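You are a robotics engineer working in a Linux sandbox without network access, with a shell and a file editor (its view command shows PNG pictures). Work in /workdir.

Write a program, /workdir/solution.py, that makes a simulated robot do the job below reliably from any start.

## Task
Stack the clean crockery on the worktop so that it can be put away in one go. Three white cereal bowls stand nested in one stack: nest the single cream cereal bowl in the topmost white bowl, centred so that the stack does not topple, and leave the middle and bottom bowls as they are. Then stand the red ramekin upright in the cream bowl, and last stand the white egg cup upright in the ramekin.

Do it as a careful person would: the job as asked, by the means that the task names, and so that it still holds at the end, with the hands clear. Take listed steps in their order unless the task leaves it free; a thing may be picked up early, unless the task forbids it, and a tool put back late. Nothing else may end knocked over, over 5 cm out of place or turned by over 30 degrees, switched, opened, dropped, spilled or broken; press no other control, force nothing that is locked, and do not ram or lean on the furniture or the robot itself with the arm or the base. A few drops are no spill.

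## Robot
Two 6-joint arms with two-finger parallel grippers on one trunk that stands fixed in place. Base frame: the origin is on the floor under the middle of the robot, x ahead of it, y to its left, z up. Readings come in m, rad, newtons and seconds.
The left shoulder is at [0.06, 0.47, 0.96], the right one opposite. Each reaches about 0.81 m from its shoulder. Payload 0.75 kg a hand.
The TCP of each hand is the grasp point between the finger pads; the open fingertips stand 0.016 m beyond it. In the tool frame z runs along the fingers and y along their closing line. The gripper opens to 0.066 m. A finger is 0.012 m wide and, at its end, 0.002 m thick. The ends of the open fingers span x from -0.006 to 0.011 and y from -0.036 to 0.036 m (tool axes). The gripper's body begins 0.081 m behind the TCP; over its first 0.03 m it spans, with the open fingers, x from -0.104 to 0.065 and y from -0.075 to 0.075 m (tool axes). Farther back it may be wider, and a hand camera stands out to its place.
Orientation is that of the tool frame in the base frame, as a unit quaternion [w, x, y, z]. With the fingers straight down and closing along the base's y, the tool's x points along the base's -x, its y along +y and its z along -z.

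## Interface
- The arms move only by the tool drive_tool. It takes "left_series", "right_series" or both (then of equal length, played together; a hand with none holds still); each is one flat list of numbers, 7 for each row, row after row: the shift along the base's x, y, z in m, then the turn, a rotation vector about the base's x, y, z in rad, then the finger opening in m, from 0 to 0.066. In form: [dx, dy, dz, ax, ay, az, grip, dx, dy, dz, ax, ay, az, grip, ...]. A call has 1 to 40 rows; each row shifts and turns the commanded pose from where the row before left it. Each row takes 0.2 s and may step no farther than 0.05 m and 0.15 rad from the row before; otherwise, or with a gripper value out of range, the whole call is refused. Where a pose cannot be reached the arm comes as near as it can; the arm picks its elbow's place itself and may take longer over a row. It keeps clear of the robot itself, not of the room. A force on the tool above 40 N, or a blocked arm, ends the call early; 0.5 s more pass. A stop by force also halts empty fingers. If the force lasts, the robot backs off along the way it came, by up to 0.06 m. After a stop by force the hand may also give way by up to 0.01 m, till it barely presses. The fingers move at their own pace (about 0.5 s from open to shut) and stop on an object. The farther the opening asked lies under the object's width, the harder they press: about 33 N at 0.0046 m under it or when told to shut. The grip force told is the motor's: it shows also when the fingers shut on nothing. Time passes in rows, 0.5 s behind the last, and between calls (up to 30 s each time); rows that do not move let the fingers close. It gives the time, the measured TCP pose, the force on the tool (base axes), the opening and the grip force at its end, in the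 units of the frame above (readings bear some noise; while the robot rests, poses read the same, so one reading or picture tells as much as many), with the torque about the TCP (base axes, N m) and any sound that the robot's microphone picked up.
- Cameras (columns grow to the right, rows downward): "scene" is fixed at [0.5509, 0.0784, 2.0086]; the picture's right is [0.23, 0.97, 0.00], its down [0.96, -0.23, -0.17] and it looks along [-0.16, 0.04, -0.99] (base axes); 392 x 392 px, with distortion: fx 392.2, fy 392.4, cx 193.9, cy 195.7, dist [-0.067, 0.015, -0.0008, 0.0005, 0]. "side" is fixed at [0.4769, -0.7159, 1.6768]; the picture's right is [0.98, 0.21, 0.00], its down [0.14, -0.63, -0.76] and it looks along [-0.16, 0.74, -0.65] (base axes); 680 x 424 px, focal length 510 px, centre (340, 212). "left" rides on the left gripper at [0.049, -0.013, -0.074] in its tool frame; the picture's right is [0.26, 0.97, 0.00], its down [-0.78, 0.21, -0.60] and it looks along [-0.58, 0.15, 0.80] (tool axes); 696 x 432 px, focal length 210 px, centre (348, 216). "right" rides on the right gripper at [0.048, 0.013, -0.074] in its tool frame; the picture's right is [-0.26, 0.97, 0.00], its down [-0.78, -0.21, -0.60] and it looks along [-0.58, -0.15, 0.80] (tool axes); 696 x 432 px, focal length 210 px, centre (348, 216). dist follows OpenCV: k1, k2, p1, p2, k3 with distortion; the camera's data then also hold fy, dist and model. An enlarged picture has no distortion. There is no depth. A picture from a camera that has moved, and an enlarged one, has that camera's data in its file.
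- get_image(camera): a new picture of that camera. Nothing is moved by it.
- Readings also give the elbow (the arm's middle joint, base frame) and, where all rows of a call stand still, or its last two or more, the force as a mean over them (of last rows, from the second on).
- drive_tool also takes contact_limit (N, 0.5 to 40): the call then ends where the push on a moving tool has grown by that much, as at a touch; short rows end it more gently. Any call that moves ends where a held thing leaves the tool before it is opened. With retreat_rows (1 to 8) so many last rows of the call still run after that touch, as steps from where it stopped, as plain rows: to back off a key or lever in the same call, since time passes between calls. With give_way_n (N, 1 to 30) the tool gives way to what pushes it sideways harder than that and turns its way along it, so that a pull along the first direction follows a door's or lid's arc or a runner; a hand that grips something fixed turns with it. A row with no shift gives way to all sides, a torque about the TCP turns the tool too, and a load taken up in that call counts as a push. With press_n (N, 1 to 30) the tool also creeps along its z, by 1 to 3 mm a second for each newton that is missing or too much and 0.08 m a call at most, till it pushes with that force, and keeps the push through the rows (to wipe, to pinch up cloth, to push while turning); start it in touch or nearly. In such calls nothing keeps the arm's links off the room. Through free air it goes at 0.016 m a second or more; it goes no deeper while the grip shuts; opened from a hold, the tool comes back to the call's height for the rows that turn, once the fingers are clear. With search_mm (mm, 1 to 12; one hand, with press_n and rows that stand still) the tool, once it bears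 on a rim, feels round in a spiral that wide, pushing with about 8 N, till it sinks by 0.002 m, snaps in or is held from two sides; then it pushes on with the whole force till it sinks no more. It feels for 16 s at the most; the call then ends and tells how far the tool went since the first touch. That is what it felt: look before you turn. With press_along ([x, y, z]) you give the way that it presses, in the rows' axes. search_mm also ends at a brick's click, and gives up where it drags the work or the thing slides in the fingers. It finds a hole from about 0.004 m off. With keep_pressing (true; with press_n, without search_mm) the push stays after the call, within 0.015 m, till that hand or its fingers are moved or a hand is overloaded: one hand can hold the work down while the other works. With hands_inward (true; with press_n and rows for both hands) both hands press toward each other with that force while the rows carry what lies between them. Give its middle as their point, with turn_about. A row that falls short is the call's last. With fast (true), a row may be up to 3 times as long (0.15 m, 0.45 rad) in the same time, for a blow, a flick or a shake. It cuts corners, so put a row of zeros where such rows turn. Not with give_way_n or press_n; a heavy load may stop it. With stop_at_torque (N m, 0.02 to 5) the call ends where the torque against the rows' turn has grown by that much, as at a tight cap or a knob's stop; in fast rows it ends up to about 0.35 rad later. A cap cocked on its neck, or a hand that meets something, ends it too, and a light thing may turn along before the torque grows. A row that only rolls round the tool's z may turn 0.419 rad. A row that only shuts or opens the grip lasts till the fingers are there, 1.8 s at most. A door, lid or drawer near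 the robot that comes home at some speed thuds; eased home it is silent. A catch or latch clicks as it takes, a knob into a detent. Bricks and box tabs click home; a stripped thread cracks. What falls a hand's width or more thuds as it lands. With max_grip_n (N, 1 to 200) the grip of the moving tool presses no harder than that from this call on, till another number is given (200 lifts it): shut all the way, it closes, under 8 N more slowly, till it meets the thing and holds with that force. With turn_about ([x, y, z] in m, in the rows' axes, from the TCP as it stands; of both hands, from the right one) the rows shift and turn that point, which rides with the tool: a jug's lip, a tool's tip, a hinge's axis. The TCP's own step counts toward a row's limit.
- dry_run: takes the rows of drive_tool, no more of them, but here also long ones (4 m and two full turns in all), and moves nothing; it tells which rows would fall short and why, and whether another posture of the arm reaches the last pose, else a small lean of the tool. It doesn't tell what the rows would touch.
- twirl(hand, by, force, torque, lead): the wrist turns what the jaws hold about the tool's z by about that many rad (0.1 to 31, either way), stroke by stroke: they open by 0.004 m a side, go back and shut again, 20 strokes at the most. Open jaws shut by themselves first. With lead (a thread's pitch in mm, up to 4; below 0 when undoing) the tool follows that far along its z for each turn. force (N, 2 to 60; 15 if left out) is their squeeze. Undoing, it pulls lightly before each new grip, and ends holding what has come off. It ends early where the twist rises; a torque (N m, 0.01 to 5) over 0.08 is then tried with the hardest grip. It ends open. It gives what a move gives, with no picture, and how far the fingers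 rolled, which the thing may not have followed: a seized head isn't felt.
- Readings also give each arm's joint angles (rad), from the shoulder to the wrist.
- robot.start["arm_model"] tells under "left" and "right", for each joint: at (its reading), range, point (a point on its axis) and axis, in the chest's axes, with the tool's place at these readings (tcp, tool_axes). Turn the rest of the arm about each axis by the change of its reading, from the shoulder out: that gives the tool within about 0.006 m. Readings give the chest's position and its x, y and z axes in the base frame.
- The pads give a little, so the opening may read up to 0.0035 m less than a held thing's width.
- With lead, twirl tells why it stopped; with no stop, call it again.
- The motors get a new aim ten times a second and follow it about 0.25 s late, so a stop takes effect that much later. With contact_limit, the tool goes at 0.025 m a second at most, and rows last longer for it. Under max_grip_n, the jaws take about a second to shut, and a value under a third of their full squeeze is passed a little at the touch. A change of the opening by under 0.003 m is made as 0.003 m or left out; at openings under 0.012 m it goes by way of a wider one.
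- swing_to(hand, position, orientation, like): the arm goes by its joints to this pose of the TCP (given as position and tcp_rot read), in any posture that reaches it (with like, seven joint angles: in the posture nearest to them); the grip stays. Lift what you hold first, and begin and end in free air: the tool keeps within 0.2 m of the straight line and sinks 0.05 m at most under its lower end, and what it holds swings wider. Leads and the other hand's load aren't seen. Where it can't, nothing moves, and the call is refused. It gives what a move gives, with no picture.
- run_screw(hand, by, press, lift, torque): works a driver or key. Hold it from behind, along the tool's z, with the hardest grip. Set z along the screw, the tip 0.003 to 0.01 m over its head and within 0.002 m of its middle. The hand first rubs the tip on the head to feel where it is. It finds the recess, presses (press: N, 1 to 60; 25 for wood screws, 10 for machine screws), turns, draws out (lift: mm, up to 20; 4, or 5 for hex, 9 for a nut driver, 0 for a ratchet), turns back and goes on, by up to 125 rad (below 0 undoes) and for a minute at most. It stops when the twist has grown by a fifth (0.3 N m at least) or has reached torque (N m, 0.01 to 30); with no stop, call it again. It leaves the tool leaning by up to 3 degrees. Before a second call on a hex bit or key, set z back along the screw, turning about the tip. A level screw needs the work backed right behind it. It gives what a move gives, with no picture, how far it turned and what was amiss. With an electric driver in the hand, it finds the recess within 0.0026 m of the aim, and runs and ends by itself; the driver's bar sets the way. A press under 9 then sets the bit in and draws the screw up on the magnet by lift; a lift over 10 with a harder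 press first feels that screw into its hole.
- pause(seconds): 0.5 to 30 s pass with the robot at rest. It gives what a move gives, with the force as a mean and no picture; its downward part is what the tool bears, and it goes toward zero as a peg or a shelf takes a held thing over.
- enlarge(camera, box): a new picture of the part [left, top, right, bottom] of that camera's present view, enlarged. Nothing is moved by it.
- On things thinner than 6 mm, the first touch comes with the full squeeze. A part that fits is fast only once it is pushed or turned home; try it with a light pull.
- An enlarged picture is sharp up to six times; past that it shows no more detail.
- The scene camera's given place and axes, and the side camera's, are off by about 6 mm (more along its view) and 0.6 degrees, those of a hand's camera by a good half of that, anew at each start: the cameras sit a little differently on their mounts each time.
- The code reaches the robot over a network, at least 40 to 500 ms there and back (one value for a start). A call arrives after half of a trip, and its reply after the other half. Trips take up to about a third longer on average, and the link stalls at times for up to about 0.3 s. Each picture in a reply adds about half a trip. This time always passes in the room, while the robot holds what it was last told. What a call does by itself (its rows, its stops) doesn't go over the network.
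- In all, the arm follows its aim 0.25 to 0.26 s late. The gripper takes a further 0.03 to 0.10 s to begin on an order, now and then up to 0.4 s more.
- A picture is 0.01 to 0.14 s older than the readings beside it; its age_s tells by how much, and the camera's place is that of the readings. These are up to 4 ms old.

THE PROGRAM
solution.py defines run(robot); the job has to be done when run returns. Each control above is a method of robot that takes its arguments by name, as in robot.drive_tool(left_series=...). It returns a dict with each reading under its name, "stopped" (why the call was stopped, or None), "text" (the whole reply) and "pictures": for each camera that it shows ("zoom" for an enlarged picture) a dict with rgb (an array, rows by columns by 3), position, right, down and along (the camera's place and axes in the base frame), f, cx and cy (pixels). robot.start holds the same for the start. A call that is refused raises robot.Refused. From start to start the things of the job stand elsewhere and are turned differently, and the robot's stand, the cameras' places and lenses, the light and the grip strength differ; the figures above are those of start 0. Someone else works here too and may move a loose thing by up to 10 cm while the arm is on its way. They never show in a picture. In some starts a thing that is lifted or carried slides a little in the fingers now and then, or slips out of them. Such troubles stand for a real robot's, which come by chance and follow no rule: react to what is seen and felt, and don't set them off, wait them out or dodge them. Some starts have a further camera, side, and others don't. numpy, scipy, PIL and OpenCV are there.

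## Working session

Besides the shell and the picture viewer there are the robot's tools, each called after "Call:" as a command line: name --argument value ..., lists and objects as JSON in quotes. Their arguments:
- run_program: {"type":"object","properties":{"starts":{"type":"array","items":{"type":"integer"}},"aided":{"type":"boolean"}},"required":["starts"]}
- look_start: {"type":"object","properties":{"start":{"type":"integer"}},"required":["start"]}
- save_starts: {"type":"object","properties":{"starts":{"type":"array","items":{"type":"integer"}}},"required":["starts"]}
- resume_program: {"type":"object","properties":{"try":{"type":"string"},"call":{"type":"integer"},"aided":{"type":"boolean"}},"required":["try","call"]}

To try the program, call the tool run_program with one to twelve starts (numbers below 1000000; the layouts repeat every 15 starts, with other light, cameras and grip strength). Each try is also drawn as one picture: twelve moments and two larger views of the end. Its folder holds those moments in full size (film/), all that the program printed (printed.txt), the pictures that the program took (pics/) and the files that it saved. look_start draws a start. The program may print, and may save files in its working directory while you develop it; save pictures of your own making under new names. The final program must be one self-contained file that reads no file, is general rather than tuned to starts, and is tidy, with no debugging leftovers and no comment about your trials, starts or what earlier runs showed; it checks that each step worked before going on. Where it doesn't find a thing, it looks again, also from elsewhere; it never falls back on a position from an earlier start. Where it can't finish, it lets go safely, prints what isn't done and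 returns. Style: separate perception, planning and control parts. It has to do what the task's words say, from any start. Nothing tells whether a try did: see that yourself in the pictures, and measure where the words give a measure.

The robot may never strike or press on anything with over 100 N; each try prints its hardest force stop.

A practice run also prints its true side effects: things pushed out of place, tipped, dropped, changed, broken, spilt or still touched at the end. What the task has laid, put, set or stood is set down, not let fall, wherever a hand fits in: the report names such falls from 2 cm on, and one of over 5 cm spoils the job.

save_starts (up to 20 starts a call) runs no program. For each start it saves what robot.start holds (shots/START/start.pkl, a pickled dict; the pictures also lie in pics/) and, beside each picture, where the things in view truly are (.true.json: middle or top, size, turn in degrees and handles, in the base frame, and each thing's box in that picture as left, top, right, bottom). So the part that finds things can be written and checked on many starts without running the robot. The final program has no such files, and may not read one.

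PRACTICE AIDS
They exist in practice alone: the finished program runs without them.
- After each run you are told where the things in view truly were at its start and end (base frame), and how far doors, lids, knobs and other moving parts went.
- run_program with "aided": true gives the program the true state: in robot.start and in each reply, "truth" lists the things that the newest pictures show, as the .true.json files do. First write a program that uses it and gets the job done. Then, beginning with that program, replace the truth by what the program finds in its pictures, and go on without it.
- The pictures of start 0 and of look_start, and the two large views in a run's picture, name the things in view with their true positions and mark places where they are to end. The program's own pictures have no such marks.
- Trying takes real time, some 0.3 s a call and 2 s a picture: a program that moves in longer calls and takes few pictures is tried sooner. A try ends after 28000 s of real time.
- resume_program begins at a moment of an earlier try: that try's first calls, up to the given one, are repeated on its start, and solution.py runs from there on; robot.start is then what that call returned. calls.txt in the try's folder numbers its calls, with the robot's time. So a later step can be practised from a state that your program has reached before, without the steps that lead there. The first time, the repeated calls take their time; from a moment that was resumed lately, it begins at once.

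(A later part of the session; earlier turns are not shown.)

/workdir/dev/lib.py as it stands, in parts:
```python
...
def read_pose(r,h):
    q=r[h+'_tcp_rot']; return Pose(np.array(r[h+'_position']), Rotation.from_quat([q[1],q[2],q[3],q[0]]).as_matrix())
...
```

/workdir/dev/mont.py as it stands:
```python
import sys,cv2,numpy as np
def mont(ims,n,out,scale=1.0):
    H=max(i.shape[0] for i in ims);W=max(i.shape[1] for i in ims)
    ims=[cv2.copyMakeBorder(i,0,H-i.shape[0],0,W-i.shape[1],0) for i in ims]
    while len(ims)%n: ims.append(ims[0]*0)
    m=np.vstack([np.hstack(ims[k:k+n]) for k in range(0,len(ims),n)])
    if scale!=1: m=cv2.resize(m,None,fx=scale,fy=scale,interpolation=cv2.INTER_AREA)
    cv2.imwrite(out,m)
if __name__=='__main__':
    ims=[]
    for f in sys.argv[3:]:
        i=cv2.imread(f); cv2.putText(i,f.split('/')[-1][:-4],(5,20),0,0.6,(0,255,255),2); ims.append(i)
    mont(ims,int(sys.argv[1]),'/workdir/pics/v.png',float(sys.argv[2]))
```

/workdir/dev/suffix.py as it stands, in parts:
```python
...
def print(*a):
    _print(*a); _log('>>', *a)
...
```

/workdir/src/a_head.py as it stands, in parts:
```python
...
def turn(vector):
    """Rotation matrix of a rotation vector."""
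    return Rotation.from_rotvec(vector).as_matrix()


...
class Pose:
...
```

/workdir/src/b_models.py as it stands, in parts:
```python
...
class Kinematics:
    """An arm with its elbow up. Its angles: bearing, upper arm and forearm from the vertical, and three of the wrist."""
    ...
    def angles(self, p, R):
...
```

```bash
cd /workdir; cat > dev/t9.py <<'E'
from lib import *
np.set_printoptions(precision=2,floatmode='fixed',sign=' ')
L=pickle.load(open(sys.argv[1]+'/log.pkl','rb')); h=sys.argv[2]; K=Kinematics(h)
def J(P):
    a=K.angles(P.p,P.R).copy(); a[2]-=a[1]; return np.degrees(a)
cmd=read_pose(L[0][2],h); prev=J(cmd); pc=prev
for i,(n,k,r) in enumerate(L):
    if n=='drive_tool' and h+'_series' in k:
        for row in np.reshape(k[h+'_series'],(-1,7)): cmd=Pose(cmd.p+row[:3],turn(row[3:6])@cmd.R)
        m=J(read_pose(r,h)); c=J(cmd)
        print('%3d'%i,'dcmd',c-pc,'dq',m-prev,'off',c-m,'mm',((cmd.p-read_pose(r,h).p)*1e3).round())
        prev=m; pc=c
E
cd dev; python3 t9.py ../runs/005_start4 left; python3 t9.py ../runs/005_start4 right | sed -n 14,70p
```

```text
  1 dcmd [17.31 -3.40  0.66  0.00 -2.85  0.23] dq [17.14 -2.47  0.36 -0.06 -2.52  0.19] off [ 0.17 -0.94  0.30  0.06 -0.33  0.04] mm [-3.00  0.00  2.00]
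  4 dcmd [-48.51  14.80   8.81  -8.54 -30.27 -50.35] dq [-48.78  15.25   8.66  -7.73 -29.99 -51.08] off [ 0.43 -1.39  0.45 -0.74 -0.61  0.76] mm [-1.00  1.00  7.00]
  6 dcmd [ 1.16  3.42  4.47 -3.23 -6.40  3.04] dq [ 0.99  1.69  4.56 -3.14 -6.58  2.96] off [ 0.61  0.35  0.35 -0.83 -0.43  0.84] mm [ 1.00  1.00 -3.00]
  7 dcmd [ 0.13  1.85 -0.24  0.01  0.07 -0.12] dq [ 0.20  1.62  0.35 -0.18 -0.39  0.01] off [ 0.54  0.57 -0.24 -0.64  0.03  0.71] mm [ 2.00  0.00 -2.00]
  8 dcmd [-0.06  0.21 -0.57  0.17  0.46 -0.11] dq [-0.02  0.10  0.04  0.01  0.02 -0.02] off [ 0.50  0.68 -0.85 -0.49  0.47  0.61] mm [ 3.00 -0.00  0.00]
  9 dcmd [-0.03  0.11 -0.61  0.15  0.44 -0.10] dq [ 0.05  0.17 -0.43  0.37  0.40  0.02] off [ 0.42  0.62 -1.03 -0.71  0.51  0.49] mm [ 3.00 -2.00  2.00]
 10 dcmd [-0.08 -0.06 -0.18 -0.22  0.04 -0.11] dq [-0.25  0.16 -0.52  0.18  0.36 -0.59] off [ 0.59  0.39 -0.69 -1.11  0.19  0.97] mm [ 3.00 -1.00  2.00]
 12 dcmd [-0.84  2.67  3.49 -0.57 -6.10  0.68] dq [-0.42  2.12  3.45 -0.97 -5.98  0.82] off [ 0.16  0.95 -0.64 -0.71  0.08  0.83] mm [ 2.00 -3.00 -2.00]
 13 dcmd [-0.40  0.66 -0.07  0.28 -0.14 -0.15] dq [-0.39  0.60  0.08  0.02 -0.38  0.06] off [ 0.15  1.00 -0.79 -0.45  0.31  0.63] mm [ 3.00 -2.00 -2.00]
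 15 dcmd [ 0.00  0.00  0.00  0.00  0.00  0.00] dq [-0.01  0.19  0.02 -0.21  0.01  0.42] off [ 0.17  0.82 -0.81 -0.25  0.31  0.20] mm [ 3.00 -2.00 -1.00]
 17 dcmd [ 0.00 -1.61 -4.95  0.56  6.43 -1.44] dq [-0.18  0.06 -4.71  1.15  6.47 -1.88] off [ 0.34 -0.86 -1.05 -0.84  0.27  0.65] mm [ 3.00 -2.00 12.00]
 18 dcmd [ 0.08 -1.50 -0.43 -0.53  0.02  0.34] dq [-0.09 -0.51 -0.28 -0.10  0.21 -0.06] off [ 0.51 -1.84 -1.20 -1.27  0.07  1.05] mm [ 3.00 -3.00 20.00]
 20 dcmd [-30.51  29.39 -65.62  12.31  17.06 -43.63] dq [-30.41  28.88 -67.33  11.85  18.60 -42.84] off [ 0.40 -1.33  0.51 -0.81 -1.47  0.25] mm [  1.00   1.00  12.00]
 21 dcmd [ 0.68 -1.67  4.18 -2.00 -1.79 -0.13] dq [ 0.34 -0.28  4.19 -1.48 -2.37 -0.23] off [ 0.75 -2.73  0.50 -1.33 -0.90  0.35] mm [-1.00  7.00 25.00]
 22 dcmd [ 0.37 -1.15 -0.45 -0.55  0.76  0.08] dq [ 0.57 -0.03 -0.37 -1.03  0.96 -0.21] off [ 0.54 -3.85  0.41 -0.86 -1.09  0.64] mm [-3.00 10.00 36.00]
 23 dcmd [-0.21 -1.06 -0.17  0.45 -0.18  0.36] dq [-0.03 -0.58 -0.86  0.37  0.26  0.34] off [ 0.35 -4.33  1.10 -0.78 -1.53  0.66] mm [-5.00 10.00 37.00]
 25 dcmd [ 0.09  1.76  2.85 -0.41  3.59  0.05] dq [ 0.01 -0.87  3.88 -0.33  2.46  0.27] off [ 0.43 -1.71  0.07 -0.86 -0.41  0.45] mm [-1.00  4.00 16.00]
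 26 dcmd [ 0.06  3.28 -1.99 -0.08  1.37 -0.21] dq [ 0.02  2.71 -2.23  0.07  1.78 -0.11] off [ 0.47 -1.14  0.31 -1.01 -0.81  0.35] mm [  0.00   1.00  10.00]
 27 dcmd [ 0.05  0.78 -0.14 -0.18 -0.23 -0.07] dq [ 0.03  0.86 -0.42 -0.10  0.17  0.04] off [ 0.49 -1.22  0.59 -1.08 -1.22  0.24] mm [  1.00   0.00  10.00]
 29 dcmd [ 0.08 -3.83 12.74  0.23 -9.64  0.22] dq [ 0.13 -1.21 12.23 -0.15 -9.20 -0.06] off [ 0.44 -3.84  1.10 -0.70 -1.65  0.51] mm [-0.00  4.00 32.00]
 30 dcmd [-0.05 -2.14 -0.24  0.32 -0.23  0.14] dq [-0.06 -2.42  0.82  0.69 -1.05 -0.03] off [ 0.45 -3.56  0.04 -1.07 -0.83  0.69] mm [-2.00  5.00 35.00]
 31 dcmd [-0.00 -0.03 -0.54 -0.34  0.62  0.12] dq [ 0.01 -0.17 -0.01 -0.37  0.25  0.22] off [ 0.44 -3.42 -0.50 -1.03 -0.45  0.59] mm [-2.00  5.00 36.00]
 33 dcmd [-0.12 -1.23  4.34  0.21 -3.34  0.05] dq [-0.03 -1.01  3.06  0.06 -2.29  0.02] off [ 0.35 -3.64  0.78 -0.89 -1.49  0.62] mm [-2.00  4.00 31.00]
 34 dcmd [-0.11  0.15  0.66  0.25 -0.84 -0.06] dq [-0.03 -0.09  1.21  0.16 -1.40  0.10] off [ 0.28 -3.40  0.23 -0.80 -0.94  0.46] mm [-2.00  4.00 32.00]
 36 dcmd [-0.03 -0.38  2.21  0.06 -1.65 -0.06] dq [-0.02 -0.41  2.20  0.02 -1.79 -0.11] off [ 0.27 -3.37  0.24 -0.75 -0.80  0.50] mm [-2.00  4.00 32.00]
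 38 dcmd [ 0.00  0.00  0.00  0.00  0.00  0.00] dq [-0.04 -0.88  0.02  0.33 -0.30 -0.01] off [ 0.31 -2.49  0.22 -1.08 -0.50  0.51] mm [-2.00  3.00 23.00]
 40 dcmd [-0.02 -0.34 -6.09  0.04  6.43 -0.21] dq [-0.14 -0.31 -5.38 -0.09  6.09 -0.18] off [ 0.43 -2.53 -0.49 -0.95 -0.16  0.48] mm [-2.00  5.00 27.00]
 42 dcmd [  0.00   4.37 -15.19   0.01  10.43  -0.30] dq [ -0.05   2.24 -15.42  -0.01  10.55  -0.08] off [ 0.48 -0.40 -0.26 -0.93 -0.28  0.27] mm [ 1.00  1.00  6.00]
 43 dcmd [ 0.02  1.41  1.41  0.05 -0.61 -0.03] dq [ 0.07  0.90  1.36 -0.12 -0.68  0.00] off [ 0.43  0.12 -0.21 -0.76 -0.21  0.23] mm [ 2.00 -0.00  0.00]
 45 dcmd [ 78.46 -49.10  51.57   1.24  14.37  91.95] dq [ 78.42 -48.02  51.22   0.52  13.68  91.70] off [ 0.47 -0.96  0.15 -0.04  0.48  0.48] mm [-6.00  0.00  3.00]
 64 dcmd [ 32.46  41.25 -79.77  -3.76  38.51  33.13] dq [ 33.00  40.28 -79.56  -3.96  38.08  33.69] off [ 0.15  0.85 -1.37 -0.12  0.41  0.39] mm [ 1.00  3.00  0.00]
 66 dcmd [ 0.07  0.12  0.39  1.17  1.82  0.63] dq [ 0.34  0.49 -0.36  0.47  2.10  0.96] off [-0.12  0.48 -0.62  0.58  0.13  0.07] mm [ 0.00  2.00 -1.00]
 68 dcmd [ -0.31  -4.12  14.76   0.69 -10.53  -0.53] dq [ -0.27  -2.04  14.65   0.88 -10.49  -0.11] off [-0.16 -1.60 -0.52  0.40  0.08 -0.36] mm [-2.00 -2.00 15.00]
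 69 dcmd [-0.09 -2.04  0.02 -0.02 -0.08 -0.35] dq [-0.02 -2.07  0.22 -0.08 -0.15 -0.48] off [-0.23 -1.57 -0.71  0.46  0.16 -0.23] mm [-2.00 -3.00 16.00]
 71 dcmd [-0.05 -1.26  7.62  0.09 -5.98  0.12] dq [-0.12 -1.49  7.34  0.26 -5.84 -0.11] off [-0.16 -1.34 -0.43  0.28  0.02  0.01] mm [-1.00 -2.00 13.00]
 72 dcmd [ 0.05  0.32  0.13 -0.10 -0.19  0.22] dq [ 0.01 -0.02  0.43 -0.06 -0.31  0.00] off [-0.12 -1.00 -0.73  0.24  0.14  0.23] mm [-0.00 -0.00 12.00]
 74 dcmd [ 0.21 -0.31  3.26 -0.37 -3.14  0.29] dq [ 0.12 -0.03  2.79 -0.28 -2.77  0.56] off [-0.03 -1.29 -0.26  0.15 -0.23 -0.03] mm [-1.00 -0.00 12.00]
 76 dcmd [ 0.15 -0.49  2.57 -0.17 -2.44 -0.20] dq [ 0.19 -0.60  2.80 -0.14 -2.67 -0.29] off [-0.07 -1.19 -0.49  0.11  0.00  0.05] mm [-0.00 -0.00 12.00]
 78 dcmd [ 0.00  0.00  0.00  0.00  0.00  0.00] dq [-0.01 -0.10  0.12 -0.10 -0.08 -0.02] off [-0.06 -1.09 -0.61  0.21  0.09  0.07] mm [-0.00  0.00 12.00]
 80 dcmd [-0.12  0.42 -7.32  0.01  6.91 -0.11] dq [ 0.07 -0.05 -6.63 -0.10  6.37  0.04] off [-0.24 -0.62 -1.31  0.32  0.63 -0.08] mm [ 0.00 -1.00 12.00]
 82 dcmd [  0.00   2.74 -12.00   0.00   9.26   0.01] dq [ -0.01   1.34 -12.13   0.09   9.40  -0.11] off [-0.24  0.78 -1.18  0.23  0.49  0.05] mm [ 2.00  1.00 -0.00]
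 83 dcmd [-0.00  0.90  0.96 -0.03 -0.49  0.02] dq [ 0.01  0.72  0.42 -0.03 -0.37  0.23] off [-0.25  0.96 -0.65  0.24  0.37 -0.16] mm [ 3.00  1.00 -4.00]
 85 dcmd [-25.60  -2.83  21.18  -8.31 -34.98 -54.13] dq [-26.27  -0.09  20.50  -7.04 -34.15 -55.25] off [ 0.42 -1.78  0.03 -1.03 -0.45  0.97] mm [-1.00 -0.00 17.00]
 86 dcmd [ 0.18 -2.62  0.56 -0.47 -0.75  0.44] dq [-0.07 -3.04  1.17 -0.15 -1.18 -0.01] off [ 0.67 -1.37 -0.58 -1.35 -0.02  1.42] mm [-1.00  1.00 16.00]
 88 dcmd [ 1.41 -0.18  8.83 -1.39 -7.79  3.18] dq [ 1.34 -0.54  8.75 -1.55 -7.65  3.08] off [ 0.74 -1.00 -0.50 -1.18 -0.17  1.52] mm [  0.00   3.00  13.00]
 89 dcmd [ 0.08  0.61 -0.28  0.17 -0.10 -0.02] dq [ 0.07 -0.05  0.05  0.10 -0.29  0.06] off [ 0.75 -0.34 -0.83 -1.11  0.02  1.43] mm [ 1.00  4.00  9.00]
 90 dcmd [ 0.01  0.66 -0.34  0.08  0.20 -0.10] dq [ 0.04 -0.08  0.15  0.01 -0.23  0.16] off [ 0.72  0.40 -1.32 -1.03  0.44  1.18] mm [ 3.00  5.00  5.00]
 91 dcmd [-0.03  0.75 -0.51  0.08  0.43 -0.27] dq [ 0.04  0.24 -0.53  0.21  0.73  0.03] off [ 0.64  0.90 -1.30 -1.16  0.15  0.88] mm [ 4.00  5.00  1.00]
 92 dcmd [-0.07  0.50  0.03 -0.14 -0.30 -0.27] dq [ 0.04  0.50 -0.08 -0.21 -0.05 -0.20] off [ 0.53  0.91 -1.19 -1.09 -0.10  0.81] mm [ 5.00  4.00  0.00]
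 94 dcmd [-0.02  1.16  5.45 -0.80 -6.81  1.45] dq [-0.07  0.99  4.97 -0.60 -7.05  1.00] off [ 0.58  1.07 -0.70 -1.29  0.14  1.26] mm [ 2.00  3.00 -5.00]
 95 dcmd [-0.03  0.31  0.26  0.06  0.30  0.13] dq [ 0.03  0.34  0.31 -0.13  0.03  0.03] off [ 0.52  1.05 -0.75 -1.10  0.41  1.36] mm [ 2.00  2.00 -4.00]
 97 dcmd [ 0.00  0.00  0.00  0.00  0.00  0.00] dq [ 0.01  0.09  0.01  0.04  0.25 -0.02] off [ 0.51  0.96 -0.76 -1.14  0.15  1.38] mm [ 3.00  3.00 -3.00]
 99 dcmd [ 0.00 -1.41 -4.76  0.71  6.07 -1.31] dq [ 0.01 -0.11 -4.10  0.78  5.83 -1.02] off [ 0.50 -0.35 -1.42 -1.21  0.39  1.09] mm [  4.00   3.00  12.00]
100 dcmd [ 0.00 -1.27 -0.71 -0.24  0.23 -0.07] dq [ 0.03 -0.16 -0.72 -0.28  0.49  0.02] off [ 0.47 -1.45 -1.41 -1.17  0.14  1.00] mm [  4.00   2.00  22.00]
101 dcmd [-0.03 -1.10 -0.01  0.04 -0.25 -0.07] dq [-0.01 -1.02 -0.23 -0.03 -0.12 -0.11] off [ 0.46 -1.53 -1.19 -1.11  0.02  1.03] mm [  3.00   2.00  22.00]
103 dcmd [ 27.61   3.46 -35.39   6.37  31.28 -16.40] dq [ 27.72   4.06 -37.26   6.14  32.28 -15.16] off [ 0.35 -2.13  0.68 -0.87 -0.99 -0.21] mm [-3.00 -5.00 16.00]
104 dcmd [ 0.39 -2.56  4.93 -0.73 -1.90 -0.30] dq [ 0.33 -2.49  4.63 -0.47 -1.71 -0.67] off [ 0.41 -2.20  0.98 -1.14 -1.18  0.16] mm [-3.00 -5.00 14.00]
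106 dcmd [ 0.13 -2.75 12.37 -0.20 -8.98  1.25] dq [ 0.22 -3.28 13.12 -0.41 -9.37  0.83] off [ 0.32 -1.67  0.23 -0.93 -0.79  0.58] mm [-1.00 -3.00 14.00]
107 dcmd [-0.16  0.75 -1.00  0.21  0.36  0.17] dq [-0.08 -0.13  0.18  0.26 -0.22  0.31] off [ 0.24 -0.79 -0.95 -0.98 -0.22  0.45] mm [ 1.00 -1.00 13.00]
108 dcmd [-0.08  0.89 -1.20 -0.03  0.58 -0.15] dq [-0.03  0.04 -1.12 -0.14  0.35 -0.02] off [ 0.18  0.06 -1.03 -0.88  0.01  0.32] mm [ 2.00  1.00  6.00]
109 dcmd [-0.05  0.83 -0.07  0.10  0.24 -0.12] dq [-0.12  0.27 -0.22  0.16  0.31 -0.33] off [ 0.24  0.63 -0.88 -0.93 -0.06  0.53] mm [ 3.00  2.00  1.00]
110 dcmd [ 0.06  0.59  0.12 -0.06 -0.06  0.22] dq [ 0.07  0.42 -0.08 -0.14 -0.01  0.23] off [ 0.24  0.80 -0.68 -0.85 -0.11  0.52] mm [ 3.00  3.00 -2.00]
111 dcmd [-0.00  0.17  0.21  0.08 -0.06 -0.01] dq [-0.01  0.20 -0.02  0.04  0.07 -0.12] off [ 0.25  0.78 -0.45 -0.81 -0.24  0.63] mm [ 3.00  3.00 -3.00]
113 dcmd [ 0.04 -1.09  7.58 -0.05 -6.22  0.57] dq [-0.05  0.11  7.22  0.30 -6.04  0.20] off [ 0.33 -0.42 -0.08 -1.16 -0.42  1.00] mm [ 1.00  0.00  5.00]
114 dcmd [ 0.06 -1.15  0.31 -0.38 -0.22  0.30] dq [-0.01 -0.08  0.33 -0.45 -0.15  0.55] off [ 0.41 -1.49 -0.10 -1.10 -0.49  0.75] mm [-1.00 -1.00 14.00]
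115 dcmd [ 0.07 -1.03 -0.07  0.08 -0.06 -0.26] dq [ 0.17 -0.80  0.07 -0.09  0.11 -0.16] off [ 0.31 -1.72 -0.24 -0.93 -0.66  0.65] mm [-0.00 -1.00 17.00]
116 dcmd [-0.10 -0.26 -0.09  0.17 -0.19 -0.09] dq [ 0.03 -0.46  0.16  0.00 -0.37 -0.01] off [ 0.17 -1.52 -0.48 -0.76 -0.47  0.58] mm [ 0.00 -1.00 17.00]
118 dcmd [-0.05 -0.37  3.13  0.12 -2.68  0.14] dq [-0.15 -0.47  2.87  0.39 -2.64  0.08] off [ 0.28 -1.42 -0.22 -1.03 -0.52  0.64] mm [ 0.00 -1.00 14.00]
119 dcmd [ 0.05  0.32 -0.11 -0.36  0.10  0.04] dq [-0.01  0.02  0.02 -0.26 -0.02  0.02] off [ 0.33 -1.11 -0.35 -1.13 -0.40  0.66] mm [ 1.00 -1.00 13.00]
120 dcmd [ 0.06  0.31 -0.14 -0.10  0.13  0.02] dq [ 0.04 -0.02  0.02 -0.18 -0.04  0.07] off [ 0.35 -0.78 -0.52 -1.04 -0.23  0.61] mm [  1.00   0.00  11.00]
121 dcmd [ 0.02  0.33 -0.17  0.08  0.17 -0.04] dq [ 0.08 -0.00 -0.03 -0.03  0.04  0.08] off [ 0.28 -0.45 -0.65 -0.93 -0.10  0.49] mm [ 1.00  1.00  8.00]
122 dcmd [-0.06  0.34 -0.14  0.11  0.13 -0.12] dq [ 0.00  0.01 -0.08  0.08  0.17 -0.12] off [ 0.22 -0.12 -0.71 -0.90 -0.14  0.50] mm [ 2.00  1.00  6.00]
123 dcmd [-0.06  0.33 -0.06  0.03 -0.04  0.01] dq [-0.05 -0.08  0.13  0.30 -0.23  0.03] off [ 0.20  0.29 -0.90 -1.18  0.04  0.47] mm [ 4.00  1.00  4.00]
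124 dcmd [-0.02  0.41 -0.19 -0.27  0.18 -0.04] dq [-0.15  0.07 -0.17 -0.43  0.38 -0.23] off [ 0.33  0.64 -0.93 -1.02 -0.16  0.66] mm [ 3.00  3.00  1.00]
126 dcmd [ 0.26  0.23 -0.10  0.00 -0.01  0.29] dq [ 0.31  0.21 -0.19 -0.22  0.06  0.33] off [ 0.29  0.65 -0.84 -0.80 -0.22  0.61] mm [ 3.00  4.00  0.00]
128 dcmd [-0.03  0.27  1.34  0.19 -1.13  0.14] dq [-0.00  0.25  0.69  0.32 -0.85 -0.08] off [ 0.26  0.66 -0.19 -0.93 -0.50  0.83] mm [ 3.00  2.00 -4.00]
129 dcmd [-0.04  0.04  0.64 -0.20 -0.32  0.16] dq [ 0.07 -0.05  0.96 -0.29 -0.67  0.69] off [ 0.15  0.75 -0.51 -0.85 -0.15  0.31] mm [ 3.00  2.00 -3.00]
131 dcmd [ 0.00  0.00  0.00  0.00  0.00  0.00] dq [-0.04 -0.02  0.46  0.07 -0.34 -0.02] off [ 0.18  0.77 -0.97 -0.91  0.19  0.33] mm [ 3.00  2.00 -0.00]
133 dcmd [ 0.00  0.75 -7.79  0.16  7.01 -0.62] dq [ 0.09  0.79 -7.50 -0.04  6.92 -0.40] off [ 0.09  0.73 -1.25 -0.71  0.29  0.11] mm [ 4.00  2.00  2.00]
135 dcmd [  0.00   2.29 -11.20   0.09   8.88  -0.75] dq [ -0.06   2.29 -11.26   0.20   8.89  -0.69] off [ 0.16  0.73 -1.19 -0.82  0.28  0.05] mm [ 3.00  2.00  1.00]
137 dcmd [-71.79 -38.08  34.88   4.00  18.33  -3.99] dq [-72.75 -36.37  32.46   4.19  19.49  -4.79] off [ 1.11 -0.98  1.22 -1.01 -0.88  0.84] mm [-2.00  2.00 -2.00]
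```

```bash
cd /workdir/runs/005_start4; python3 ../../dev/mont.py 3 0.9 f002_loc.jpg f006_hold.jpg f007_loc.jpg f011_loc.jpg f017_loc.jpg f021_loc.jpg f026_hold.jpg f029_loc.jpg f034_hold.jpg f035_loc.jpg f037_loc.jpg f040_loc.jpg
```

```text
(no output)
```

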